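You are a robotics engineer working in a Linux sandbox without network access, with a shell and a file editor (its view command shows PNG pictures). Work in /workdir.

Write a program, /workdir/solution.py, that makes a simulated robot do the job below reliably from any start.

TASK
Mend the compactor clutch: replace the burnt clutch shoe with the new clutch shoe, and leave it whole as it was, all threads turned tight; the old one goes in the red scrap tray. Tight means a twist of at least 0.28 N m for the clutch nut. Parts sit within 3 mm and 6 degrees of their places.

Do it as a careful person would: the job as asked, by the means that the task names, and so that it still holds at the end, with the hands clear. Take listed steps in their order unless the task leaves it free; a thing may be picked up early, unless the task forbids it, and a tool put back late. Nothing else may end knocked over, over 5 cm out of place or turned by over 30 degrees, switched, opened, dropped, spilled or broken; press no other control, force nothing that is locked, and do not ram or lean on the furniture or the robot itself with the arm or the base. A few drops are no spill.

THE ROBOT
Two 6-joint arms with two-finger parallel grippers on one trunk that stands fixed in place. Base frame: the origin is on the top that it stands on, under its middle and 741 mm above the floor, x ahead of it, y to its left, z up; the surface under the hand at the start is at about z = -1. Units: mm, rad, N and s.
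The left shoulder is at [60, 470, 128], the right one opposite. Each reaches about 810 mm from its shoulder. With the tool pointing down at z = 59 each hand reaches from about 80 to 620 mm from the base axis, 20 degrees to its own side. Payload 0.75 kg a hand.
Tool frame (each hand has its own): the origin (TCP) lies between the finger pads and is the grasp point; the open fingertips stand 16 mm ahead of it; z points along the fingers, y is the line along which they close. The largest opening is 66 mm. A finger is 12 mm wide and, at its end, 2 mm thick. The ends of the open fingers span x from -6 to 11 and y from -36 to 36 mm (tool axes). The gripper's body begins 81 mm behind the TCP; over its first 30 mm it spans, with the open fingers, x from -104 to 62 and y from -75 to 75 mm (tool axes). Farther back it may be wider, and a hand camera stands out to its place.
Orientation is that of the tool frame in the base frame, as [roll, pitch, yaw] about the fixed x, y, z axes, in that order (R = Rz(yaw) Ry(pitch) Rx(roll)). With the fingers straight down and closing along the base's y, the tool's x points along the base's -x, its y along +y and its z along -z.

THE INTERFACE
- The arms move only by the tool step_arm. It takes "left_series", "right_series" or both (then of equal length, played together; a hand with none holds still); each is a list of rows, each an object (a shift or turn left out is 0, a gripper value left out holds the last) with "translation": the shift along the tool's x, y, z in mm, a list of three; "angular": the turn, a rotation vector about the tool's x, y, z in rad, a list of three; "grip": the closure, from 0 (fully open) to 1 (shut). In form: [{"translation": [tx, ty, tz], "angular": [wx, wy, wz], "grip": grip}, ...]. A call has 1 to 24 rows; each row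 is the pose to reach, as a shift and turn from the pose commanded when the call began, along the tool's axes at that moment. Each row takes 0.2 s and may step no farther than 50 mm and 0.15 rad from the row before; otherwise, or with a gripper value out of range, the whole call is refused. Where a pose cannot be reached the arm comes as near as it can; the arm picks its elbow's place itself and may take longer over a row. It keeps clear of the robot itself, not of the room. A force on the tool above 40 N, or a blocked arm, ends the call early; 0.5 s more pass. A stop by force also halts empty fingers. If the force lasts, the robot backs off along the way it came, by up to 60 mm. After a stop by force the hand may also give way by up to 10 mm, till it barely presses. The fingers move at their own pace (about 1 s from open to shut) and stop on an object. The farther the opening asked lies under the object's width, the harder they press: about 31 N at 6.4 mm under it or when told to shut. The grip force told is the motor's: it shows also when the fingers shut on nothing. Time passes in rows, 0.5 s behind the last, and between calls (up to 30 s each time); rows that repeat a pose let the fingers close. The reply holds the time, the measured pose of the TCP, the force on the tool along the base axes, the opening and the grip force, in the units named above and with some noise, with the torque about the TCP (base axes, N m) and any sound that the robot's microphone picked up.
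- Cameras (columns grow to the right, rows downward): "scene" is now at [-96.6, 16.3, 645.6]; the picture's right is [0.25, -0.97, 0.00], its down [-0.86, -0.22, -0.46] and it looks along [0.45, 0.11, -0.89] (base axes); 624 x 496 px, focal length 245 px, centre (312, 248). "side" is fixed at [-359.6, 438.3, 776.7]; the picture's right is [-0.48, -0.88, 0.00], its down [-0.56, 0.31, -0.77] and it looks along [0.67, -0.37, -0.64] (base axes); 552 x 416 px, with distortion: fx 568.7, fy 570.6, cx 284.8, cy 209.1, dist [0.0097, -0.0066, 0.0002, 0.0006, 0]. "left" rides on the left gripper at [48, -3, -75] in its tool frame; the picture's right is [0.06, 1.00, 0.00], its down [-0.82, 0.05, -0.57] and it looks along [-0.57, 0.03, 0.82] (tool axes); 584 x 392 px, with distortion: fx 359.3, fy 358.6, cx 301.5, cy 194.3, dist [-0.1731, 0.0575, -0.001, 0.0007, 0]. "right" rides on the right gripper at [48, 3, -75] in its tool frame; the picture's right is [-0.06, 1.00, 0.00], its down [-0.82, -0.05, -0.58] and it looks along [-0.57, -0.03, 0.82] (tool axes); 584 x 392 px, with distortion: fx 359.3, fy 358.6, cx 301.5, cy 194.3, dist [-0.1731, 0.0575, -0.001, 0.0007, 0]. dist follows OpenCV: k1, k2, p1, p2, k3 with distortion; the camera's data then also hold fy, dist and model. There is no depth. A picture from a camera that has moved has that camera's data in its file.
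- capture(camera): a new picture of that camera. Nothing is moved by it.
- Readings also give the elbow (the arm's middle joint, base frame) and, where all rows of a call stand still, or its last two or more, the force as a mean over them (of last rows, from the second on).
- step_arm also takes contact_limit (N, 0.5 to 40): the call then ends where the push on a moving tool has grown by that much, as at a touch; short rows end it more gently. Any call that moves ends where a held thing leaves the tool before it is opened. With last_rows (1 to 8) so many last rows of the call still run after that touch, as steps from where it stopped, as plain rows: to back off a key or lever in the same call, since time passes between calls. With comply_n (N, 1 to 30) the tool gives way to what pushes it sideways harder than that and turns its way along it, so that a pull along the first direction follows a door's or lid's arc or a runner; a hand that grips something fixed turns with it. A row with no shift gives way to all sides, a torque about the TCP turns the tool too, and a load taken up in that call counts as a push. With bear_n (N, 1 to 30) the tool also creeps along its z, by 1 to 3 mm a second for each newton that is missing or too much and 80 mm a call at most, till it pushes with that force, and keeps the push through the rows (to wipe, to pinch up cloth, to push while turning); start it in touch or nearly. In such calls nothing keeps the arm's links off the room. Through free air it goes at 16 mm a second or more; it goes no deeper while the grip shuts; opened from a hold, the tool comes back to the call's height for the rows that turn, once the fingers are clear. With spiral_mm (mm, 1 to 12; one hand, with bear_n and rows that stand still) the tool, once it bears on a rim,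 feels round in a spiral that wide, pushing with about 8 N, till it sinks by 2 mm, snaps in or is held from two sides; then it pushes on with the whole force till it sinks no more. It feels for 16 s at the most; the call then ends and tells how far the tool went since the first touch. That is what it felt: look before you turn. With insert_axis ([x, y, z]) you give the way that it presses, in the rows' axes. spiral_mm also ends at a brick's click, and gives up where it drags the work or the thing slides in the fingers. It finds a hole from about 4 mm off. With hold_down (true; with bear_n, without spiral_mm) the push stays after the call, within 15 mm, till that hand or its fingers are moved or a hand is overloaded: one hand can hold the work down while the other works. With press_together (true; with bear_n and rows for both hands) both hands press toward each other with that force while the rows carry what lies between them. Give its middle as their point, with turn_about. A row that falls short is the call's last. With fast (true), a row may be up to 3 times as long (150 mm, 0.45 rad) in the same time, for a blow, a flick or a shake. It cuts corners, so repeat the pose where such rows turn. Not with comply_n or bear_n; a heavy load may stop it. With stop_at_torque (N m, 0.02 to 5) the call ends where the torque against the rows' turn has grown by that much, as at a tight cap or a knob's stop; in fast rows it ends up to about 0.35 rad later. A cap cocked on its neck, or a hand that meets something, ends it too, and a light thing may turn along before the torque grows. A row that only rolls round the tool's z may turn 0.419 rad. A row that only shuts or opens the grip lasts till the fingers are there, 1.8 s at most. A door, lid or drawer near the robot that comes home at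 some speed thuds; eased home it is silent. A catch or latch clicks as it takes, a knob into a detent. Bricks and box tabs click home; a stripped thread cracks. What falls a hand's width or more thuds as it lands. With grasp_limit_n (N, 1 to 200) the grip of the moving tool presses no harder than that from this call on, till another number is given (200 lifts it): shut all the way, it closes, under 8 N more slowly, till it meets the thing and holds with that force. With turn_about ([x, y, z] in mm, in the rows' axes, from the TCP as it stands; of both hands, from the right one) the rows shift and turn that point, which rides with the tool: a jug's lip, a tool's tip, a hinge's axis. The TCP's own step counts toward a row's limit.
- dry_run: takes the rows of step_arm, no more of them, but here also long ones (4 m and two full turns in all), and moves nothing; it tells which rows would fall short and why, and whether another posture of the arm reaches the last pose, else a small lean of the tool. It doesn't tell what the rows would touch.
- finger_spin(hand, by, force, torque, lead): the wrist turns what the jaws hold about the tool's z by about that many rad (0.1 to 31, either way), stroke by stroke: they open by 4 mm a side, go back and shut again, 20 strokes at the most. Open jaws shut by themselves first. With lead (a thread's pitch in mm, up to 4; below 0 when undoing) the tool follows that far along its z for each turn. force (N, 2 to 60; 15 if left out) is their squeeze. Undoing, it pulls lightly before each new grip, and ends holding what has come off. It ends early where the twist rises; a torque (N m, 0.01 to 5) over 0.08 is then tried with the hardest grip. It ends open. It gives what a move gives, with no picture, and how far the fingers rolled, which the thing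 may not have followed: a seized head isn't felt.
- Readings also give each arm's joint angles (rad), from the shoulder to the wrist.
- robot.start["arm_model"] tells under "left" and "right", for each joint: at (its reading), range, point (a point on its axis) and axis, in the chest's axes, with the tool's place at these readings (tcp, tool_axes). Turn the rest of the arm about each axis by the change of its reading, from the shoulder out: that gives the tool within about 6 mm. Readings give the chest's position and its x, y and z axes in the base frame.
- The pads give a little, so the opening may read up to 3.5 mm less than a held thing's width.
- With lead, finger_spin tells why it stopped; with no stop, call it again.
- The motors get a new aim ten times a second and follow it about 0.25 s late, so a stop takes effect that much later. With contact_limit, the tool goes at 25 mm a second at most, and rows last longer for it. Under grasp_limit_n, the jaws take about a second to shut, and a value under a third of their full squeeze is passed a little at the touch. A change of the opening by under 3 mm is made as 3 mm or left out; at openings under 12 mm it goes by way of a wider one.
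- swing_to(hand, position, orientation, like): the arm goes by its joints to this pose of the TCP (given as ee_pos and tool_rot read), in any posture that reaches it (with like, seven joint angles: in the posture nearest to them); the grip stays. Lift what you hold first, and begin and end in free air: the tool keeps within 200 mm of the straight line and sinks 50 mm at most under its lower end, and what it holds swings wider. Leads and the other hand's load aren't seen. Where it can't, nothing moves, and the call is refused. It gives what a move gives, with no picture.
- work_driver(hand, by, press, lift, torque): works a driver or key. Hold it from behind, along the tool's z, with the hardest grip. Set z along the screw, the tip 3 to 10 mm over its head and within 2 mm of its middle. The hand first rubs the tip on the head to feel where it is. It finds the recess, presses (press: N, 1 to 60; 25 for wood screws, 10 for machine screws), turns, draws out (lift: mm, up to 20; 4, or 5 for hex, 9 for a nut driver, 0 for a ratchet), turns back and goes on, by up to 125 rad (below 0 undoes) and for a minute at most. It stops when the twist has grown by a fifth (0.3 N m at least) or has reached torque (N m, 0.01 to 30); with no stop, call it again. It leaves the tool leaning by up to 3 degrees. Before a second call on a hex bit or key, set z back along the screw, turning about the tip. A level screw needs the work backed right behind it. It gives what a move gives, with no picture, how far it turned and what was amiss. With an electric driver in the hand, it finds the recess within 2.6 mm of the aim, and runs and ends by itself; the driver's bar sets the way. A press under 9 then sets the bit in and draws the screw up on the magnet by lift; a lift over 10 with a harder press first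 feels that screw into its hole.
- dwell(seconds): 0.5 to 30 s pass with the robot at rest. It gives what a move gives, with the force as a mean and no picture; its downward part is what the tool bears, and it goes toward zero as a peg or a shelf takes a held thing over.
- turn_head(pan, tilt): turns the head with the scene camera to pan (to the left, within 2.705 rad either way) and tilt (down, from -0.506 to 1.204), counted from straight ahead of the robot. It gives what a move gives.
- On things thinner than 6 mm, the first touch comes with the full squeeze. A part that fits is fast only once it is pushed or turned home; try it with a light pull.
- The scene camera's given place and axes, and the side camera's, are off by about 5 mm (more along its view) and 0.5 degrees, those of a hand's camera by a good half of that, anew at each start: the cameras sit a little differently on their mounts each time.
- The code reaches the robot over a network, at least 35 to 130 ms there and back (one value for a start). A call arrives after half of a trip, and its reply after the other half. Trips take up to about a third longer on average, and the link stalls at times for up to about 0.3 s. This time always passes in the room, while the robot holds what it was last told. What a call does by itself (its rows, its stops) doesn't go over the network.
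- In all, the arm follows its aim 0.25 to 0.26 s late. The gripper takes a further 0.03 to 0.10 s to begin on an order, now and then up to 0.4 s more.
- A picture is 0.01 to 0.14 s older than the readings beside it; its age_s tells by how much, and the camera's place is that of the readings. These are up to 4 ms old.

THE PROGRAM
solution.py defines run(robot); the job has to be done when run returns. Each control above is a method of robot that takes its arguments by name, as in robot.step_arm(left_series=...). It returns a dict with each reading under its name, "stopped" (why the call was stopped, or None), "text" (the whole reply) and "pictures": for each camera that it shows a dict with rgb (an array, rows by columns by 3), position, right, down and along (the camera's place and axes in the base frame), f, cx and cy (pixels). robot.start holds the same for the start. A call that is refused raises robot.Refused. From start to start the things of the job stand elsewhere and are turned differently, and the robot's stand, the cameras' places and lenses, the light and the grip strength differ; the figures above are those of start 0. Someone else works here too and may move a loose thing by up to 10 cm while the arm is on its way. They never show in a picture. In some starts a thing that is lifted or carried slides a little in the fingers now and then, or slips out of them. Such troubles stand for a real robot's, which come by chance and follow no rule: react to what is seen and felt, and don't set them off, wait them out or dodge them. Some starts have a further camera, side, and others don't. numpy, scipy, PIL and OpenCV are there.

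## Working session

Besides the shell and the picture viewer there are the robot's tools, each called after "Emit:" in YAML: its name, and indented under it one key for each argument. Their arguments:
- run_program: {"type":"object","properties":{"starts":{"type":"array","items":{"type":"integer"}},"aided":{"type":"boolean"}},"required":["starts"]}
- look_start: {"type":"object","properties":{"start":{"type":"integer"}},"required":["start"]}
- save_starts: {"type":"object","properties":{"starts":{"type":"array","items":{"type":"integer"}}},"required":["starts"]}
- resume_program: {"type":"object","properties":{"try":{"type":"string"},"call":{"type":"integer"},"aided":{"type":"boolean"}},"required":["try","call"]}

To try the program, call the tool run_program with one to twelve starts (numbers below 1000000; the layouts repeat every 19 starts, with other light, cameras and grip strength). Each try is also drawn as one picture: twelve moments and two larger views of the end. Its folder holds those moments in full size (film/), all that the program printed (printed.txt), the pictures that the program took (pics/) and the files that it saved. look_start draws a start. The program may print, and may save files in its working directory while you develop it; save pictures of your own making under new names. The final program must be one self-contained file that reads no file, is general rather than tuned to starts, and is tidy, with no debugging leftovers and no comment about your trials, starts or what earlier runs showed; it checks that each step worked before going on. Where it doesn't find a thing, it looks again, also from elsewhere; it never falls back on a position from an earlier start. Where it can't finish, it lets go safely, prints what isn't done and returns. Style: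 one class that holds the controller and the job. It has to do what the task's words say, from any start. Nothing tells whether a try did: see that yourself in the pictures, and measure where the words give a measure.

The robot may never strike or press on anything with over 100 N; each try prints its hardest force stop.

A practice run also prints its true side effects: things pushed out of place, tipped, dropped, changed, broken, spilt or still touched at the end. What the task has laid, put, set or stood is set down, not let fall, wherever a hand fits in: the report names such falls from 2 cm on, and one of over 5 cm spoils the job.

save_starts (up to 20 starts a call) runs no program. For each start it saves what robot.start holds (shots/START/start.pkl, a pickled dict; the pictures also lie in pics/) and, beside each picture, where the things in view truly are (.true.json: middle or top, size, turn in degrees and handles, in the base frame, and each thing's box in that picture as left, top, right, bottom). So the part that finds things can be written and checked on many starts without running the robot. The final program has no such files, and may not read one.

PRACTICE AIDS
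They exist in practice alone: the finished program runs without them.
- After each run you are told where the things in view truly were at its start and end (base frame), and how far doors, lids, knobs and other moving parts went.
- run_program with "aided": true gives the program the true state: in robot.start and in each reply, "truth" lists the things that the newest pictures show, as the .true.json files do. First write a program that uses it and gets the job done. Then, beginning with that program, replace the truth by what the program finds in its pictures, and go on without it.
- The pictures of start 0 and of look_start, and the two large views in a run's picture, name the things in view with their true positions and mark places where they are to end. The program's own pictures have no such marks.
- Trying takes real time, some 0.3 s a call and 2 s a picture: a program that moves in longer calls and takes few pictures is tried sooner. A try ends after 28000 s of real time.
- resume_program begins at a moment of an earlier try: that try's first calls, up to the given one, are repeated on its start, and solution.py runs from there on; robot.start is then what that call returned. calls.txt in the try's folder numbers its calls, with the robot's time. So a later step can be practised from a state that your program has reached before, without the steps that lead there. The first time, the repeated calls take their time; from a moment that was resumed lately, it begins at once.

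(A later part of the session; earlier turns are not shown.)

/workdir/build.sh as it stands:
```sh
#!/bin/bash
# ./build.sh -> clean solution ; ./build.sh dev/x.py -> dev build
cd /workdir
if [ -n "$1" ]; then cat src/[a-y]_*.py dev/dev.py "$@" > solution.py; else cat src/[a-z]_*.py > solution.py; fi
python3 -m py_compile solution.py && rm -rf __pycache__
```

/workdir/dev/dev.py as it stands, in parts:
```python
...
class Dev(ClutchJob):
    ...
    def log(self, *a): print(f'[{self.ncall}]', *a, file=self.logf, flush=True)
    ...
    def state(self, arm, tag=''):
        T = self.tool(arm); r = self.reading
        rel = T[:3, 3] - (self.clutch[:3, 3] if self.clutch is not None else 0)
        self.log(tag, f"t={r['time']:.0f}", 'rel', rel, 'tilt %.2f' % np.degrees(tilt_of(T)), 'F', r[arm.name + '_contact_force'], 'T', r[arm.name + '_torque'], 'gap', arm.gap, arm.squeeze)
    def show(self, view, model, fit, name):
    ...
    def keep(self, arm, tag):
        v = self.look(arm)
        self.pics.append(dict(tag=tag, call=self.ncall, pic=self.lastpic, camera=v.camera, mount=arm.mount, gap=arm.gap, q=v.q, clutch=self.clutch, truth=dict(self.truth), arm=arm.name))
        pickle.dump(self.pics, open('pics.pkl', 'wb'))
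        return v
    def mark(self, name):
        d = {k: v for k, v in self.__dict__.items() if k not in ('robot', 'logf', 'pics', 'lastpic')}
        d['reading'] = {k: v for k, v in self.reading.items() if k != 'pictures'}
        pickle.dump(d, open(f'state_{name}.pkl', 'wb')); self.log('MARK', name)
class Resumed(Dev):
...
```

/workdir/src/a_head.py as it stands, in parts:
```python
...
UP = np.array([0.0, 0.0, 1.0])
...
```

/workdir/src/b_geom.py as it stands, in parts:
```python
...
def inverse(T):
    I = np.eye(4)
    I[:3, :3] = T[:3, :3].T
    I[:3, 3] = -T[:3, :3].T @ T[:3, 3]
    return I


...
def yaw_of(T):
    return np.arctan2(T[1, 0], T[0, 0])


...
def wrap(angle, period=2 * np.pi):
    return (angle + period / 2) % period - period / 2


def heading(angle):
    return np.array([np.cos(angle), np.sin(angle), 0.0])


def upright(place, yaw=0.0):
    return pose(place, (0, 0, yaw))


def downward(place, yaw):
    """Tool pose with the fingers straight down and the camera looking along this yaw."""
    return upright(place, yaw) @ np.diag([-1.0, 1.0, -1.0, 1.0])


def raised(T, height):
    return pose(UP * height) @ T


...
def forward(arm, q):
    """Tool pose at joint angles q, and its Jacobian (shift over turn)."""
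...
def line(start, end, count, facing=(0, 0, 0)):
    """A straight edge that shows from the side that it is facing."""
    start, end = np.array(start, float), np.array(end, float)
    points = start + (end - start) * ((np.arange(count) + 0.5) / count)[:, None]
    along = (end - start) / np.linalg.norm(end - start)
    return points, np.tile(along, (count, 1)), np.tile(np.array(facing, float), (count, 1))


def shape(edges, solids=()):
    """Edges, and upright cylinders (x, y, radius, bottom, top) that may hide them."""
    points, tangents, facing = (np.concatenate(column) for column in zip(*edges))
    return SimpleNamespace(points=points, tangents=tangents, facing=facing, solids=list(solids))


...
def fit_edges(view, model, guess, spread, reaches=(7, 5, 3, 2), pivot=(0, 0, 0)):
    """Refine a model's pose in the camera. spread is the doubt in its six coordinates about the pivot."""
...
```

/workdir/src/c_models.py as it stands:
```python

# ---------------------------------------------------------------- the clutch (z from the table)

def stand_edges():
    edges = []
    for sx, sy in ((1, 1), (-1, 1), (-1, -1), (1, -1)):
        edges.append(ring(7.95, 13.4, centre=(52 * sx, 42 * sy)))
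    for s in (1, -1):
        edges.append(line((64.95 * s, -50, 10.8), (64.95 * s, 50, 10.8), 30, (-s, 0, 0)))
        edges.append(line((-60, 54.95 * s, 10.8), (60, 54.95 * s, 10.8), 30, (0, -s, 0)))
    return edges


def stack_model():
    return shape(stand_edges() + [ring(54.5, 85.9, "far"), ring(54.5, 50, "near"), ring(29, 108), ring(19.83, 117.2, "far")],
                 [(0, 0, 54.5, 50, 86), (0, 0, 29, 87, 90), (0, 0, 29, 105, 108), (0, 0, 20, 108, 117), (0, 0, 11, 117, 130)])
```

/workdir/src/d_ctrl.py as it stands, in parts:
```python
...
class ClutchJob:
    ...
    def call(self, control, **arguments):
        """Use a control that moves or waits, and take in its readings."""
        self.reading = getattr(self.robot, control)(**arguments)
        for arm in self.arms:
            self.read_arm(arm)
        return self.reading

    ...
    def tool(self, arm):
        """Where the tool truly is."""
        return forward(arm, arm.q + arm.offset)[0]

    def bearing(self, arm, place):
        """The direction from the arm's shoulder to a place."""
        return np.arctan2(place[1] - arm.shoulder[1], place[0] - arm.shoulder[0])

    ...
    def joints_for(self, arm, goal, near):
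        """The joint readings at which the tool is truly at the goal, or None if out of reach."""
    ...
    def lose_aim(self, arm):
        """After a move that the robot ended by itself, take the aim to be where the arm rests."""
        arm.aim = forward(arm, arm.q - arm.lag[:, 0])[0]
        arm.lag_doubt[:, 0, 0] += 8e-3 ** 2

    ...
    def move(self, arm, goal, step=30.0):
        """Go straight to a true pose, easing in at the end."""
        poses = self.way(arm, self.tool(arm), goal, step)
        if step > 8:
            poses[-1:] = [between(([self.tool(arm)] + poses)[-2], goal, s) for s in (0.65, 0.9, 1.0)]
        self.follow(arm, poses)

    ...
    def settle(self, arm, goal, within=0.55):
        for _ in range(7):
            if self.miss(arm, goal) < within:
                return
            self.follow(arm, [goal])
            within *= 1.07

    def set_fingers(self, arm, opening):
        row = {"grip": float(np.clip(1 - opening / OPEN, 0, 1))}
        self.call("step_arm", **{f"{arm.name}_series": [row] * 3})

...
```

```bash
cd /workdir && cat src/d_ctrl.py dev/dev.py dev/x1.py
```

```text
class Trouble(Exception):
    """A step did not work."""


class ClutchJob:
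    """The controller of the two arms, and the job."""

    def __init__(self, robot):
        self.robot = robot
        self.reading = robot.start
        self.arms = [self.new_arm(name) for name in ("left", "right")]
        self.sightings = []
        self.clutch = self.clutch_guess = None

    def new_arm(self, name):
        """An arm's model, with all its joints turned back to zero, and its state."""
        start = self.robot.start
        model = start["arm_model"][name]
        joints = [0, 1, 3, 4, 5, 6]
        chest = np.array(start["chest position"])
        axes = np.array(model["axis"])[joints]
        tool = pose(np.array(model["tcp"]) + chest)
        tool[:3, :3] = Rotation.from_matrix(np.array(model["tool_axes"]).T).as_matrix()
        arm = SimpleNamespace(
            name=name, points=np.array(model["point"])[joints] + chest, home=tool,
            axes=axes / np.linalg.norm(axes, axis=1, keepdims=True), joints=joints,
            zero=np.array(model["at"])[joints], limits=np.array(model["range"])[joints],
            offset=np.zeros(6), lag=np.c_[np.zeros(6), FRICTION],
            lag_doubt=np.tile(np.diag([6e-3, 2e-3]) ** 2, (6, 1, 1)), mount_fit=None, holding=None)
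        arm.limits = arm.limits - arm.zero[:, None]
        arm.shoulder = arm.points[1]
        self.read_arm(arm)
        arm.aim = forward(arm, arm.q)[0]
        arm.mount = arm.read_mount = inverse(arm.aim) @ camera_pose(start["pictures"][name])
        return arm

    # ------------------------------------------------------------ readings

    def call(self, control, **arguments):
        """Use a control that moves or waits, and take in its readings."""
        self.reading = getattr(self.robot, control)(**arguments)
        for arm in self.arms:
            self.read_arm(arm)
        return self.reading

    def read_arm(self, arm):
        T = pose(self.reading[f"{arm.name}_ee_pos"])
        T[:3, :3] = Rotation.from_euler("xyz", self.reading[f"{arm.name}_tool_rot"]).as_matrix()
        q = np.array(self.reading[f"{arm.name}_joint angles"])[arm.joints] - arm.zero
        exact = backward(arm, T, q)
        arm.q = exact if exact is not None and np.abs(exact - q).max() < 4 * TICK else q
        arm.gap = self.reading[f"{arm.name}_finger_gap"]
        arm.squeeze = self.reading[f"{arm.name}_gripper_force"]

    def tool(self, arm):
        """Where the tool truly is."""
        return forward(arm, arm.q + arm.offset)[0]

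    def bearing(self, arm, place):
        """The direction from the arm's shoulder to a place."""
        return np.arctan2(place[1] - arm.shoulder[1], place[0] - arm.shoulder[0])

    def tool_yaw(self, arm, T):
        """The tool's yaw, counted so that the wrist need not pass its stop."""
        bearing = self.bearing(arm, T[:3, 3])
        return bearing + wrap(yaw_of(T) + np.pi - bearing)

    # ------------------------------------------------------------ motion

    def joints_for(self, arm, goal, near):
        """The joint readings at which the tool is truly at the goal, or None if out of reach."""
        q = backward(arm, goal, near + arm.offset)
        if q is None:
            return None
        q -= arm.offset
        inside = (q > arm.limits[:, 0] + 0.03) & (q < arm.limits[:, 1] - 0.03)
        return q if inside.all() and q[2] + arm.zero[2] > 0.36 else None

    def way(self, arm, start, goal, step):
        """Poses along the straight line to the goal."""
        ends = [(T[:3, 3], self.tool_yaw(arm, T)) for T in (start, goal)]
        leans = [turn_of(T @ inverse(downward(*end))) for T, end in zip((start, goal), ends)]
        shift, turn, lean = ends[1][0] - ends[0][0], ends[1][1] - ends[0][1], leans[1] - leans[0]
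        angle = abs(turn) + np.linalg.norm(lean)
        count = int(np.ceil(max(np.linalg.norm(shift) / step, angle / min(0.1, step / 100), 1e-6)))
        return [pose(ends[0][0] + shift * s, leans[0] + lean * s) @ downward((0, 0, 0), ends[0][1] + turn * s)
                for s in np.arange(1, count + 1) / count]

    def follow(self, arm, poses, free=True):
        """Lead the tool through true poses. Each joint is aimed ahead by the lag that its friction causes."""
        q, side, aims = arm.q, np.zeros(6), []
        for goal in poses:
            before, q = q, self.joints_for(arm, goal, q)
            if q is None:
                raise Trouble(f"the {arm.name} arm cannot reach {np.round(goal[:3, 3])}")
            if len(poses) == 1:
                side = np.sign(q - before) * (np.abs(q - before) > 0.55 * TICK)
            else:
                side = np.clip(side + (q - before) / (0.7 * TICK), -1, 1)
            aims.append(q - arm.lag[:, 0] + arm.lag[:, 1] * side)
        start = arm.q
        for first in range(0, len(aims), 22):
            self.send(arm, [forward(arm, aim)[0] for aim in aims[first:first + 22]])
        if free:
            self.learn_lag(arm, start, side, aims[-1], np.abs(q - before))

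    def send(self, arm, aims, **options):
        """Command poses as they are, one a row."""
        rows, last = [], arm.aim
        for aim in aims:
            step = twist_of(inverse(last) @ aim)
            count = int(max(np.linalg.norm(step[:3]) / 48, np.linalg.norm(step[3:]) / 0.14)) + 1
            rows += [between(last, aim, (k + 1) / count) for k in range(count)]
            last = aim
        for first in range(0, len(rows), 23):
            part = rows[first:first + 23]
            twists = [twist_of(inverse(arm.aim) @ T) for T in part + part[-1:]]
            series = [{"translation": t[:3].tolist(), "angular": t[3:].tolist()} for t in twists]
            reply = self.call("step_arm", **{f"{arm.name}_series": series}, **options)
            arm.aim = part[-1]
            if reply["stopped"] or "short" in reply["text"]:
                self.lose_aim(arm)
                raise Trouble(f"the {arm.name} arm stopped: {reply['stopped'] or 'it fell short'}")

    def lose_aim(self, arm):
        """After a move that the robot ended by itself, take the aim to be where the arm rests."""
        arm.aim = forward(arm, arm.q - arm.lag[:, 0])[0]
        arm.lag_doubt[:, 0, 0] += 8e-3 ** 2

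    def learn_lag(self, arm, start, side, aim, pace):
        """Update each joint's sag and friction from where it came to rest (a Kalman filter)."""
        moved = arm.q - start
        side = np.where(np.abs(side) > 0.99, side, np.sign(moved) * (np.abs(moved) > 1.5 * TICK))
        arm.lag_doubt[:, 0, 0] += (0.01 * np.abs(moved).max()) ** 2 + 4e-4 ** 2
        arm.lag_doubt[:, 1, 1] += 2e-4 ** 2
        for j in np.flatnonzero(side):
            row = np.array([1.0, -side[j]])
            doubt = arm.lag_doubt[j]
            gain = doubt @ row / (row @ doubt @ row + 7e-4 ** 2 + (0.08 * pace[j]) ** 2)
            arm.lag[j] += gain * (arm.q[j] - aim[j] - row @ arm.lag[j])
            arm.lag_doubt[j] = doubt - np.outer(gain, row @ doubt)
        arm.lag[:, 1] = np.clip(arm.lag[:, 1], 0.4 * FRICTION, 2.5 * FRICTION)

    def move(self, arm, goal, step=30.0):
        """Go straight to a true pose, easing in at the end."""
        poses = self.way(arm, self.tool(arm), goal, step)
        if step > 8:
            poses[-1:] = [between(([self.tool(arm)] + poses)[-2], goal, s) for s in (0.65, 0.9, 1.0)]
        self.follow(arm, poses)

    def miss(self, arm, goal):
        """How far the tool is off the goal; its height and its turn count less."""
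        T = self.tool(arm)
        return np.linalg.norm(np.r_[(goal[:3, 3] - T[:3, 3]) * [1, 1, 0.5], 40 * turn_of(goal @ inverse(T))])

    def settle(self, arm, goal, within=0.55):
        for _ in range(7):
            if self.miss(arm, goal) < within:
                return
            self.follow(arm, [goal])
            within *= 1.07

    def set_fingers(self, arm, opening):
        row = {"grip": float(np.clip(1 - opening / OPEN, 0, 1))}
        self.call("step_arm", **{f"{arm.name}_series": [row] * 3})

    # ------------------------------------------------------------ looking

    def view_of(self, picture):
        rgb = np.asarray(picture["rgb"], np.float32)
        smooth = cv2.GaussianBlur(rgb, (0, 0), 0.7)
        grain = np.median(np.linalg.norm(smooth[:, 1:] - smooth[:, :-1], axis=2))
        clear = np.zeros(rgb.shape[:2], np.uint8)
        clear[4:-4, 4:-4] = 1
        K = np.array([[picture["f"], 0, picture["cx"]], [0, picture.get("fy", picture["f"]), picture["cy"]], [0, 0, 1]])
        return SimpleNamespace(smooth=smooth, faint=max(2.5, 2.5 * grain), clear=clear, K=K,
                               dist=np.array(picture.get("dist", np.zeros(5)), float), camera=camera_pose(picture))

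    def look(self, arm):
        """A new picture of the arm's camera, with the camera's true pose."""
        view = self.view_of(self.robot.capture(camera=arm.name)["pictures"][arm.name])
        q = backward(arm, view.camera @ inverse(arm.read_mount), arm.q)
        view.q = q if q is not None and np.abs(q - arm.q).max() < 0.02 else arm.q
        if arm.mount_fit is None:
            self.find_mount(arm, view)
        view.camera = forward(arm, view.q + arm.offset)[0] @ arm.mount
        mask_fingers(view, arm.mount, arm.gap)
        return view

    def find_mount(self, arm, view):
        """Measure how the camera sits on the hand from the outlines of the fingers."""
        fingers, guess = finger_edges(arm.gap), inverse(arm.read_mount)
        spread = [3] * 3 + [0.007] * 3
        fits = [fit_edges(view, fingers, seen, spread, (9, 6, 4, 3, 2))
                for seen in scan_edges(view, fingers, guess, grid(9, 0.75, np.arange(-8, 8.1, 2)), 2.5)]
        best = max(fits, key=lambda fit: fit.count)
        if best.support > 0.7:
            arm.mount_fit, arm.mount = best, inverse(best.seen)

    def calibrate(self):
        """Fit the joints' offsets, the cameras' mounts and the clutch's place to all sightings of it."""
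        arms = [arm for arm in self.arms if any(s.arm is arm for s in self.sightings)]
        pivot = pose(UP * 80)
        mount_floor = np.diag([0.1] * 3 + [0.001] * 3) ** 2
        mount_roots = [np.linalg.cholesky(arm.mount_fit.doubt + mount_floor) for arm in arms]

        def unpack(x):
            clutch = self.clutch_guess @ upright(x[:3] * [10, 10, 8], 0.1 * x[3])
            parts = x[4:].reshape(-1, 2, 6)
            mounts = [root @ part[1] for root, part in zip(mount_roots, parts)]
            return clutch, {arm.name: (part[0] * JOINT_DOUBT, inverse(arm.mount_fit.seen @ pose(m[:3], m[3:])))
                            for arm, part, m in zip(arms, parts, mounts)}

        def misses(x):
            clutch, state = unpack(x)
            terms = [x]
            for s in self.sightings:
                offset, mount = state[s.arm.name]
                found = forward(s.arm, s.q + offset)[0] @ mount @ s.seen
                terms.append(s.weight @ twist_of(inverse(clutch @ pivot) @ found @ pivot))
            return np.concatenate(terms)

        result = least_squares(misses, np.zeros(4 + 12 * len(arms)), loss="soft_l1", f_scale=2.5, max_nfev=15)
        self.clutch, state = unpack(result.x)
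        for arm in arms:
            arm.offset, arm.mount = state[arm.name]
        return result

    def sight_clutch(self, arm, model, radius):
        """Find the clutch in a new picture, within a radius of where it is thought to be."""
        view = self.look(arm)
        guess = inverse(view.camera) @ self.clutch
        starts = [guess]
        if radius > 3:
            levels = np.arange(-3, 4) * radius / 12
            starts = scan_edges(view, model, guess, grid(radius, max(1.0, radius / 24), levels), 2.5)
        spread = [4] * 3 + [0.06 if radius > 20 else 0.02] * 3
        fits = [fit_edges(view, model, seen, spread, (9, 7, 5, 3, 2, 2), UP * 80) for seen in starts]
        best = max(fits, key=lambda fit: fit.count)
        self.show(view, model, best, "clutch")
        if best.support < 0.6 or best.count < 100 or arm.mount_fit is None:
            return False
        doubt = best.doubt + np.diag([0.3] * 3 + [0.0015] * 3) ** 2
        self.sightings.append(SimpleNamespace(arm=arm, q=view.q, seen=best.seen,
                                              weight=np.linalg.inv(np.linalg.cholesky(doubt))))
        return True

    def show(self, view, model, fit, name):
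        pass


import pickle, os, time, traceback
np.set_printoptions(precision=2, suppress=True, linewidth=200)
STD = ('time', 'left_', 'right_', 'left joints', 'right joints', 'chest', 'head')
class Dev(ClutchJob):
    def __init__(self, robot):
        self.ncall = 0; self.nshow = 0; self.pics = []; self.truth = {}
        self.logf = open('log.txt', 'w')
        outer = self
        class Spy:
            Refused = robot.Refused; start = robot.start
            def __getattr__(s, name):
                def f(**k):
                    r = getattr(robot, name)(**k); outer.ncall += 1; outer.spy(name, k, r); return r
                return f
        for o in robot.start.get('truth') or []: self.truth[o['name']] = o
        self.setup(Spy())
    def setup(self, robot): ClutchJob.__init__(self, robot)
    def log(self, *a): print(f'[{self.ncall}]', *a, file=self.logf, flush=True)
    def spy(self, name, k, r):
        for o in r.get('truth') or []: self.truth[o['name']] = o
        ex = [l for l in r['text'].split('\n') if not l.startswith(STD) and l != 'taken']
        if ex or r.get('stopped'): self.log('  !!', name, r.get('stopped'), *ex)
        if name == 'capture': self.lastpic = r['pictures'][k['camera']]
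    def state(self, arm, tag=''):
        T = self.tool(arm); r = self.reading
        rel = T[:3, 3] - (self.clutch[:3, 3] if self.clutch is not None else 0)
        self.log(tag, f"t={r['time']:.0f}", 'rel', rel, 'tilt %.2f' % np.degrees(tilt_of(T)), 'F', r[arm.name + '_contact_force'], 'T', r[arm.name + '_torque'], 'gap', arm.gap, arm.squeeze)
    def show(self, view, model, fit, name):
        self.nshow += 1
        P, uv, n = outline(view, model, fit.seen); k = in_sight(view, uv)
        im = np.ascontiguousarray(self.lastpic['rgb'][..., ::-1]).astype(np.uint8)
        im = cv2.resize(im, None, fx=1.5, fy=1.5, interpolation=cv2.INTER_CUBIC)
        for u in uv[k]: cv2.circle(im, tuple(np.round(((u + .5) * 1.5 - .5) * 16).astype(int)), 12, (0, 255, 0), -1, cv2.LINE_AA, 4)
        cv2.putText(im, f'{self.ncall} {name} {fit.support:.2f}', (5, 20), 0, .7, (255, 255, 255), 2)
        cv2.imwrite(f'v{self.ncall:04d}_{self.nshow:03d}_{name}.jpg', im)
        T = inverse(self.clutch) @ view.camera @ fit.seen if self.clutch is not None else fit.seen
        self.log('  see', name, 'sup %.2f n %d' % (fit.support, fit.count), 'in clutch', T[:3, 3], np.degrees(turn_of(T)))
    def keep(self, arm, tag):
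        v = self.look(arm)
        self.pics.append(dict(tag=tag, call=self.ncall, pic=self.lastpic, camera=v.camera, mount=arm.mount, gap=arm.gap, q=v.q, clutch=self.clutch, truth=dict(self.truth), arm=arm.name))
        pickle.dump(self.pics, open('pics.pkl', 'wb'))
        return v
    def mark(self, name):
        d = {k: v for k, v in self.__dict__.items() if k not in ('robot', 'logf', 'pics', 'lastpic')}
        d['reading'] = {k: v for k, v in self.reading.items() if k != 'pictures'}
        pickle.dump(d, open(f'state_{name}.pkl', 'wb')); self.log('MARK', name)
class Resumed(Dev):
    def __init__(self, robot, path):
        self.path = path; Dev.__init__(self, robot)
    def setup(self, robot):
        self.__dict__.update(pickle.load(open(self.path, 'rb'))); self.robot = robot
def prelude(j):
    O=np.array(j.truth['clutch drum']['centre'])-[0,0,79]
    j.clutch=j.clutch_guess=upright(O+[4,-5,2],np.radians(j.truth['clutch drum']['yaw']+2))
    a=j.arms[int(O[1]<0)]; b=j.arms[int(O[1]>=0)]
    j.move(b,downward([300,b.shoulder[1]*.9,300],0))
    br=j.bearing(a,O); model=stack_model()
    for k,(dy,back,z) in enumerate([(0,110,220),(0,80,160),(-1.2,85,160),(1.2,85,160),(.6,40,165),(-.6,40,165)]):
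        C=j.clutch[:3,3]
        j.move(a,downward(C-heading(br+dy)*back+UP*z,br+dy))
        ok=j.sight_clutch(a,model,45 if k==0 else 12 if k<3 else 5)
        r=j.calibrate(); j.log('cal',ok,j.clutch[:3,3]-O,np.degrees(a.offset),a.mount[:3,3],'cost %.1f'%r.cost)
    return a,b
def run(robot):
    j=Dev(robot); print(os.path.exists('/workdir/NOTES.md'), os.getcwd())
    a,b=prelude(j)
    j.mark('cal')
    C=j.clutch[:3,3]; rng=np.random.default_rng(0); br=j.bearing(a,C)
    for i in range(10):
        g=downward(C+[0,0,170]+rng.uniform(-20,20,3),br+rng.uniform(-.3,.3))
        j.move(a,g); e=[j.miss(a,g)]
        for k in range(5):
            j.follow(a,[g]); e.append(j.miss(a,g))
        d=[]
        for z in(5,10,15):
            gg=raised(g,-z); j.move(a,gg,2.5); d.append(j.tool(a)[:3,3]-gg[:3,3])
        j.log(np.array(e),*d)
    j.log(a.lag.T*1000)
```

View /workdir/start0/pics/000_scene.png

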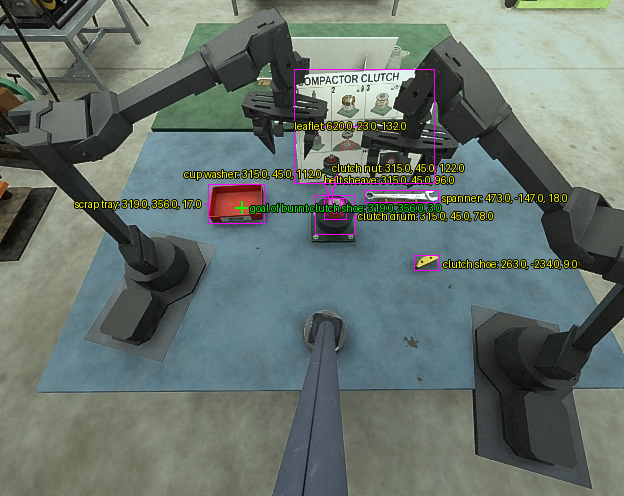

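```bash
cd /workdir && cat tools/mont.py tools/ef.py; ls runs/006_start1 runs/006_start1/pics | head -60; cat runs/006_start1/calls.txt | head -20; cat runs/006_start1/log.txt | head -30
```

```text
import sys
from PIL import Image
# usage: mont.py out cols rot scale files...
out,cols,rot,sc=sys.argv[1],int(sys.argv[2]),int(sys.argv[3]),float(sys.argv[4])
ims=[Image.open(f).convert('RGB').rotate(rot) for f in sys.argv[5:]]
ims=[m.resize((int(m.width*sc),int(m.height*sc)),Image.LANCZOS) for m in ims]
w=max(m.width for m in ims);h=max(m.height for m in ims)
W=Image.new('RGB',(w*cols,h*((len(ims)+cols-1)//cols)))
for i,m in enumerate(ims): W.paste(m,(w*(i%cols),h*(i//cols)))
W.save(out)
"""offline edge fitting helpers"""
import numpy as np, cv2, pickle
from scipy.spatial.transform import Rotation as Rot
from scipy.optimize import least_squares
from scipy.ndimage import map_coordinates
np.set_printoptions(precision=2,suppress=True,linewidth=170)
def rot(v): return cv2.Rodrigues(np.asarray(v,float))[0]
def rv(R): return Rot.from_matrix(R).as_rotvec()
def Rz(a): return rot([0,0,a])
def camRt(p):
    R=np.array([p['right'],p['down'],p['along']]).T
    u,_,v=np.linalg.svd(R); return u@v,np.array(p['position'],float)
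def proj(p,R,t,P):
    c=(P-t)@R; x=c[...,0]/c[...,2]; y=c[...,1]/c[...,2]
    k1,k2,p1,p2,k3=p.get('dist',np.zeros(5)); r2=x*x+y*y; s=1+r2*(k1+r2*(k2+r2*k3))
    return np.stack([p['f']*(x*s+2*p1*x*y+p2*(r2+2*x*x))+p['cx'],p.get('fy',p['f'])*(y*s+p1*(r2+2*y*y)+2*p2*x*y)+p['cy']],-1)
def ray(p,R,uv):
    K=np.array([[p['f'],0,p['cx']],[0,p.get('fy',p['f']),p['cy']],[0,0,1]])
    n=cv2.undistortPointsIter(np.array(uv,float).reshape(-1,1,2),K,np.array(p.get('dist',np.zeros(5)),float),None,None,(3,30,1e-9)).reshape(-1,2)
    return np.c_[n,np.ones(len(n))]@R.T
def onz(p,R,t,uv,z):
    d=ray(p,R,uv); return t+d*((z-t[2])/d[:,2])[:,None]
def hidden(P,eye,cyls):
    h=np.zeros(len(P),bool); D=eye-P
    for (cx,cy,r,z0,z1) in cyls:
        r=r-.3;z0=z0+.2;z1=z1-.2
        a=np.clip((z0-P[:,2])/D[:,2],0,1);b=np.clip((z1-P[:,2])/D[:,2],0,1)
        lo,hi=np.minimum(a,b),np.maximum(a,b)
        q=P[:,:2]-[cx,cy]; s=np.clip(-(q*D[:,:2]).sum(1)/(D[:,:2]**2).sum(1),lo,hi)
        h|=(hi>lo)&(np.linalg.norm(q+D[:,:2]*s[:,None],axis=1)<r)
    return h
def prep(p): return cv2.GaussianBlur(p['rgb'].astype(np.float32),(0,0),.6)
def search(img,uv,n,reach):
    s=np.arange(-reach-1,reach+1.01,.5); t=np.c_[-n[:,1],n[:,0]]
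    prof=0
    for k in(-1.2,0,1.2):
        xy=(uv[:,None]+n[:,None]*s[None,:,None]+k*t[:,None]).astype(np.float32)
        prof=prof+cv2.remap(img,xy[...,0],xy[...,1],cv2.INTER_LINEAR,borderMode=cv2.BORDER_REPLICATE)/3
    g=np.linalg.norm(prof[:,2:]-prof[:,:-2],axis=2); s=s[1:-1]
    pk=(g[:,1:-1]>=g[:,2:])&(g[:,1:-1]>g[:,:-2])
    sc=np.where(pk,np.sqrt(g[:,1:-1])*np.exp(-.5*(s[1:-1]/(.7*reach))**2),0)
    i=sc.argmax(1)+1;j=np.arange(len(uv))
    a,b,c=g[j,i-1],g[j,i],g[j,i+1]
    off=s[i]+.25*(a-c)/np.minimum(a-2*b+c,-1e-6)
    return off,np.where(sc.max(1)>0,b,0)
def ring(r,z,n=90,c=(0,0)):
    a=np.arange(n)*2*np.pi/n
    return np.c_[c[0]+r*np.cos(a),c[1]+r*np.sin(a),np.full(n,z)],np.c_[-np.sin(a),np.cos(a),0*a]
def seg(a,b,n=20):
    a=np.array(a,float);b=np.array(b,float);s=(np.arange(n)+.5)/n
    return a+(b-a)*s[:,None],np.tile((b-a)/np.linalg.norm(b-a),(n,1))
def show(p,pts,sc=2.5,box=None):
    im=cv2.resize(p['rgb'][...,::-1],None,fx=sc,fy=sc,interpolation=cv2.INTER_CUBIC)
    for uv,col in pts:
        for u in uv:
            if np.abs(u).max()<5000: cv2.circle(im,tuple(np.round(((u+.5)*sc-.5)*16).astype(int)),14,col,-1,cv2.LINE_AA,4)
    if box: im=im[int(box[1]*sc):int(box[3]*sc),int(box[0]*sc):int(box[2]*sc)]
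    return im
def tile(ims,cols,fn):
    h=max(i.shape[0] for i in ims);w=max(i.shape[1] for i in ims)
    W=np.zeros((h*((len(ims)+cols-1)//cols),w*cols,3),np.uint8)
    for k,i in enumerate(ims): W[h*(k//cols):h*(k//cols)+i.shape[0],w*(k%cols):w*(k%cols)+i.shape[1]]=i
    cv2.imwrite(fn,W)
runs/006_start1:
calls.txt
film
film.png
log.txt
pics
printed.txt
solution.py
state_cal.pkl
v0003_001_clutch.jpg
v0005_002_clutch.jpg
v0007_003_clutch.jpg
v0010_004_clutch.jpg
v0012_005_clutch.jpg
v0014_006_clutch.jpg

runs/006_start1/pics:
000_left.json
000_left.png
000_right.json
000_right.png
000_scene.json
000_scene.png
000_side.json
000_side.png
004_right.json
004_right.png
006_right.json
006_right.png
009_right.json
009_right.png
013_right.json
013_right.png
015_right.json
015_right.png
018_right.json
018_right.png
1 3.6 s step_arm
2 6.8 s step_arm
3 6.8 s capture
4 9.3 s step_arm
5 9.4 s capture
6 13.2 s step_arm
7 13.2 s capture
8 18.7 s step_arm
9 20.3 s step_arm
10 20.3 s capture
11 23.0 s step_arm
12 23.0 s capture
13 27.1 s step_arm
14 27.2 s capture
15 29.6 s step_arm
16 30.5 s step_arm
17 31.5 s step_arm
18 32.5 s step_arm
19 33.4 s step_arm
20 34.4 s step_arm
[3]   see clutch sup 0.98 n 313 in clutch [ -6.58 -18.07  -4.02] [-3.15  1.24 -1.22]
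[3] cal True [ 5.87 -4.24  2.46] [ 0.4  -0.13 -0.15 -2.9  -1.44 -0.21] [ 44.69   0.92 -70.28] cost 0.9
[5]   see clutch sup 0.97 n 285 in clutch [-0.76  1.66  0.62] [0.03 0.23 0.1 ]
[5] cal True [ 7.9  -2.67 -3.14] [ 0.84  0.43  0.27 -3.01 -2.3   1.97] [ 44.69   0.92 -70.28] cost 2.4
[7]   see clutch sup 0.97 n 310 in clutch [ 0.15 -0.38 -0.21] [-0.17 -0.15 -0.02]
[7] cal True [ 7.84 -2.87 -2.31] [ 0.86  0.29  0.3  -3.08 -2.27  2.02] [ 44.65   0.78 -70.31] cost 3.1
[10]   see clutch sup 0.95 n 275 in clutch [-0.86 -0.08 -0.09] [-0.02  0.34  0.03]
[10] cal True [ 8.06 -2.7  -2.73] [ 0.88  0.36  0.27 -3.16 -2.29  2.06] [ 44.58   0.67 -70.36] cost 5.2
[12]   see clutch sup 0.95 n 277 in clutch [-0.18 -0.07 -0.04] [-0.03  0.08  0.05]
[12] cal True [ 8.05 -2.74 -2.83] [ 0.88  0.36  0.29 -3.18 -2.31  2.06] [ 44.57   0.67 -70.38] cost 5.5
[14]   see clutch sup 0.99 n 310 in clutch [-0.03  0.11 -0.01] [-0.03  0.01  0.02]
[14] cal True [ 8.1  -2.7  -2.76] [ 0.89  0.36  0.27 -3.18 -2.3   2.08] [ 44.57   0.67 -70.38] cost 5.6
[14] MARK cal
[23] [1.79 2.7  1.32 1.43 0.91 0.84] [-0.33  0.06  0.56] [0.01 1.05 1.17] [-0.54 -0.03 -1.82]
[32] [1.35 0.89 0.58 1.53 0.7  0.7 ] [1.24 0.97 3.27] [0.3  0.51 2.26] [0.47 0.36 2.15]
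[41] [2.37 1.65 1.42 0.23 0.35 0.24] [0.36 0.42 0.92] [-0.58  1.05  0.46] [-1.   -1.02 -0.63]
[50] [0.72 1.05 0.75 0.49 0.42 0.15] [0.43 0.29 1.8 ] [0.07 0.03 0.2 ] [0.23 0.52 1.52]
[59] [1.2  1.35 0.6  0.66 0.28 1.46] [0.41 0.92 0.8 ] [-0.24  0.96  0.32] [0.83 0.05 0.62]
[68] [1.41 1.12 0.71 0.79 0.65 0.9 ] [ 0.22 -0.   -0.78] [-0.13 -0.55 -1.06] [ 0.22  0.34 -0.65]
[77] [0.8  0.49 0.38 1.53 2.22 1.1 ] [0.31 1.01 0.37] [ 0.57  1.16 -0.13] [ 0.24  0.5  -0.18]
[86] [1.69 0.87 0.96 0.58 0.63 0.61] [0.49 0.8  0.  ] [0.96 0.06 0.24] [-0.09 -0.52 -1.59]
[95] [1.73 0.27 0.84 1.23 0.77 0.48] [0.13 0.29 2.21] [-0.33  0.14 -0.06] [-0.38  0.29 -0.22]
[104] [0.48 0.37 0.61 1.31 1.2  0.63] [-0.39  1.05  0.26] [-0.44  1.29 -1.62] [0.46 0.75 1.05]
[104] [[ 3.06  8.71 -3.35 -3.26  0.05  1.3 ]
 [ 4.3  11.54  6.62  2.47  2.42  3.8 ]]
```

```bash
cd /workdir && python3 tools/mont.py view/a.png 3 180 0.7 runs/006_start1/v00*.jpg
```

```text
(no output)
```

View /workdir/view/a.png

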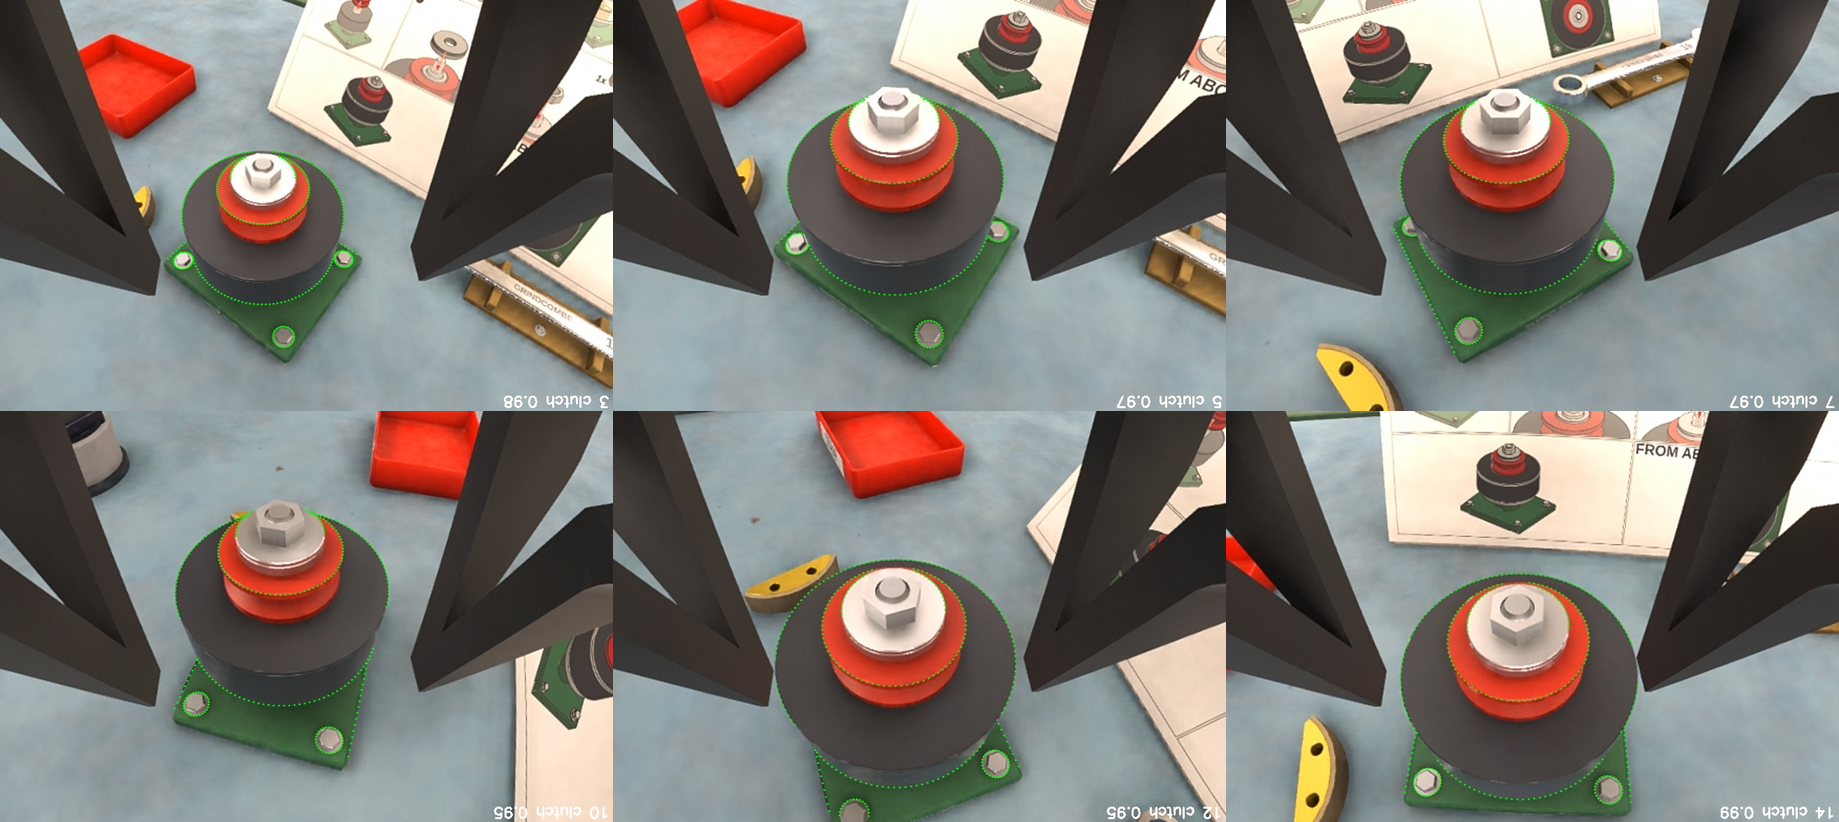

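```bash
cd /workdir && cat >> src/c_models.py <<'EOF'


def hexagon(across, z):
    corners = [heading((k + 0.5) * np.pi / 3) * across / np.sqrt(3) + UP * z for k in range(7)]
    return [line(0.85 * a + 0.15 * b, 0.15 * a + 0.85 * b, 10) for a, b in zip(corners, corners[1:])]


def nut_model():
    """z from the nut's underside; a flat faces x."""
    return shape(hexagon(19, 9.8))
EOF
cat > dev/x3.py <<'EOF'
def run(robot):
    j=Resumed(robot,'/workdir/runs/006_start1/state_cal.pkl')
    a=j.arms[1]; C=j.clutch[:3,3]; br=j.bearing(a,C)
    g=downward(C+[0,0,160],br); j.move(a,g); j.settle(a,g); j.state(a,'above')
    v=j.keep(a,'above'); m=nut_model(); fits=[]
    for yaw in np.radians(np.arange(0,60,7.5)):
        for z in (117.2,119.5):
            fits.append(fit_edges(v,m,inverse(v.camera)@upright(C+[0,0,z],yaw),[.5,.5,1.5,.005,.005,.1],(5,3,2)))
    f=max(fits,key=lambda f:f.count); j.show(v,m,f,'nut')
    ny=yaw_of(v.camera@f.seen)
    yaw=br+wrap(ny+np.pi/2-br,np.pi/3)
    j.set_fingers(a,34)
    g=downward(C+[0,0,150],yaw); j.move(a,g); j.settle(a,g); j.state(a,'above2')
    g=downward(C+[0,0,135.5],yaw); j.move(a,g,3); j.settle(a,g); j.state(a,'at'); j.keep(a,'at')
    j.mark('atnut')
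    j.set_fingers(a,0); j.state(a,'shut'); j.keep(a,'shut')
    for k in range(2):
        r=j.call('finger_spin',hand='right',by=-12.0,force=30,torque=1.0,lead=-1.75)
        j.state(a,'spun'); j.keep(a,'spun'); j.log(j.truth.get('clutch nut'))
EOF
./build.sh dev/x3.py
```

```text
(no output)
```

Emit:
resume_program:
  try: "runs/006_start1"
  call: 14
  aided: true

```text
start 1: the program ran to its end; ended at 166 s after 24 calls; force stops 0; side effects: none; picture: runs/009_start1/film.png
truly, at the start (base frame, mm): clutch shoe middle [252.0, 15.0, 0.0], turned -62.0 degrees; clutch drum middle [325.0, -87.0, 69.0], turned -75.0 degrees; belt sheave middle [325.0, -87.0, 87.0], turned -75.0 degrees; cup washer middle [325.0, -87.0, 103.0], turned -75.0 degrees; clutch nut middle [325.0, -87.0, 112.0], turned -75.0 degrees; red scrap tray top [325.0, 224.0, -6.0], turned -71.0 degrees; scrap tray middle [325.0, 224.0, 8.0], turned -71.0 degrees; leaflet middle [591.0, -103.0, 123.0], turned -77.0 degrees; spanner middle [485.0, -277.0, 9.0], turned -75.0 degrees
truly, at the end (base frame, mm): clutch shoe middle [252.0, 15.0, 0.0], turned -62.0 degrees; clutch drum middle [325.0, -87.0, 69.0], turned -75.0 degrees; belt sheave middle [325.0, -87.0, 87.0], turned -75.0 degrees; cup washer middle [325.0, -86.0, 103.0], turned -132.0 degrees; clutch nut middle [325.0, -87.0, 119.0], turned -147.0 degrees; red scrap tray top [325.0, 224.0, -6.0], turned -71.0 degrees; leaflet middle [591.0, -103.0, 123.0], turned -77.0 degrees; spanner middle [485.0, -277.0, 9.0], turned -75.0 degrees; scrap tray middle [325.0, 224.0, 8.0], turned -71.0 degrees
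```

```bash
cd /workdir && cat runs/009_start1/log.txt; ls runs/009_start1/pics; python3 tools/mont.py view/a.png 3 180 1.0 $(ls runs/009_start1/pics/*_right.png | tail -5) 
```

```text
[22] above t=36 rel [ -0.61  -0.47 159.61] tilt 0.22 F [1.7, 1.9, 0.2] T [-0.02, -0.01, 0.0] gap 65.9 0.1
[23]   see nut sup 0.92 n 55 in clutch [  0.01  -0.09 118.03] [  0.02   0.05 119.17]
[26] above2 t=41 rel [ -0.31  -0.25 149.52] tilt 0.05 F [-1.0, -1.7, -0.9] T [-0.01, -0.05, 0.0] gap 34.0 0.1
[31] at t=47 rel [ -0.16  -0.25 134.31] tilt 0.21 F [1.5, 1.1, -1.0] T [0.05, 0.0, 0.04] gap 34.0 0.1
[32] MARK atnut
[33] shut t=48 rel [ -0.24  -1.04 134.22] tilt 0.52 F [-0.1, -0.2, 0.7] T [-0.01, 0.02, 0.03] gap 18.1 24.8
[35]   !! finger_spin None fingers rolled: -12.008 strokes: 6
[35] spun t=114 rel [ -0.28  -0.52 134.73] tilt 0.48 F [0.5, 0.9, 1.3] T [-0.02, 0.06, 0.0] gap 29.2 0.2
[36] {'name': 'clutch nut', 'centre': [325.0, -87.0, 115.0], 'size': [19.0, 22.0, 10.0], 'yaw': -112.0, 'tilt': 0, 'foot_top_z': [110.0, 120.0]}
[37]   !! finger_spin None fingers rolled: -12.008 strokes: 5
[37] spun t=166 rel [ -0.21   0.03 139.57] tilt 0.26 F [1.1, 0.0, 0.0] T [0.02, 0.03, -0.01] gap 29.2 0.1
[38] {'name': 'clutch nut', 'centre': [325.0, -87.0, 119.0], 'size': [19.0, 22.0, 10.0], 'yaw': -147.0, 'tilt': 0, 'foot_top_z': [114.0, 123.0]}
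020_right.json
020_right.png
030_right.json
030_right.png
041_right.json
041_right.png
043_right.json
043_right.png
046_right.json
046_right.png
049_right.json
049_right.png
```

View /workdir/view/a.png

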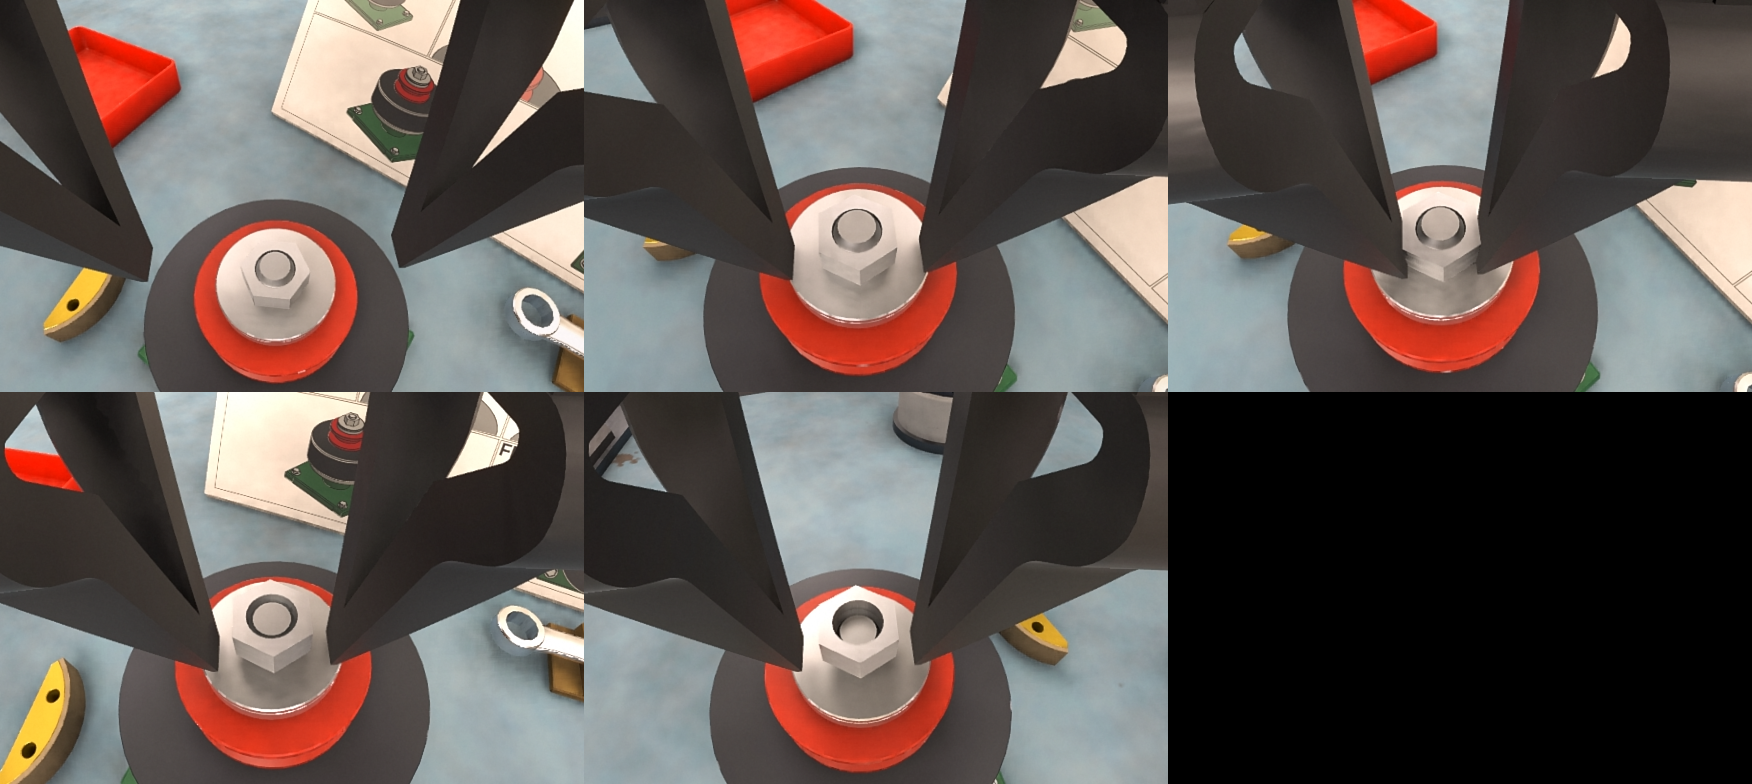

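```bash
cd /workdir && cat > dev/x3.py <<'EOF'
def run(robot):
    j=Resumed(robot,'/workdir/runs/009_start1/state_atnut.pkl')
    a=j.arms[1]; C=j.clutch[:3,3]; br=j.bearing(a,C)
    for k in range(3):
        r=j.call('finger_spin',hand='right',by=-31.0,force=30,torque=1.0,lead=-1.75)
        j.state(a,'spun'); j.keep(a,'spun'); j.log(j.truth.get('clutch nut'), a.q+a.zero)
        if a.gap<23: break
    j.lose_aim(a); j.mark('off')
    T=j.tool(a); j.move(a,raised(T,30),4); j.state(a,'lifted'); j.keep(a,'lifted'); j.log(j.truth.get('clutch nut'))
    j.mark('lifted')
    for k in range(3):
        g=downward(C+[0,0,200]-heading(br)*(30+30*k),br)
        q=j.joints_for(a,g,a.q); T=forward(a,q)[0]
        like=np.insert(q+a.zero,2,0.0)
        r=j.call('swing_to',hand='right',position=T[:3,3].tolist(),orientation=Rotation.from_matrix(T[:3,:3]).as_euler('xyz').tolist(),like=like.tolist())
        j.state(a,'swung'); j.log((a.q-q)*1000, j.tool(a)[:3,3]-g[:3,3])
    j.keep(a,'swung')
EOF
./build.sh dev/x3.py
```

```text
(no output)
```

Emit:
resume_program:
  try: "runs/009_start1"
  call: 32
  aided: true

```text
start 1: the program ran to its end; ended at 253 s after 12 calls; force stops 2, the hardest at 45 N; side effects: none; picture: runs/010_start1/film.png
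truly, at the start (base frame, mm): clutch shoe middle [252.0, 15.0, 0.0], turned -62.0 degrees; clutch drum middle [325.0, -87.0, 69.0], turned -75.0 degrees; belt sheave middle [325.0, -87.0, 87.0], turned -75.0 degrees; cup washer middle [325.0, -87.0, 103.0], turned -75.0 degrees; clutch nut middle [325.0, -87.0, 112.0], turned -75.0 degrees; red scrap tray top [325.0, 224.0, -6.0], turned -71.0 degrees; scrap tray middle [325.0, 224.0, 8.0], turned -71.0 degrees; leaflet middle [591.0, -103.0, 123.0], turned -77.0 degrees; spanner middle [485.0, -277.0, 9.0], turned -75.0 degrees
truly, at the end (base frame, mm): clutch shoe middle [252.0, 15.0, 0.0], turned -62.0 degrees; clutch drum middle [325.0, -87.0, 69.0], turned -75.0 degrees; belt sheave middle [325.0, -87.0, 87.0], turned -75.0 degrees; cup washer middle [325.0, -86.0, 103.0], turned -131.0 degrees; clutch nut middle [435.0, -126.0, -5.0], turned -107.0 degrees; red scrap tray top [325.0, 224.0, -6.0], turned -71.0 degrees; spanner middle [485.0, -277.0, 9.0], turned -75.0 degrees; leaflet middle [591.0, -103.0, 123.0], turned -77.0 degrees; scrap tray middle [325.0, 224.0, 8.0], turned -71.0 degrees
```

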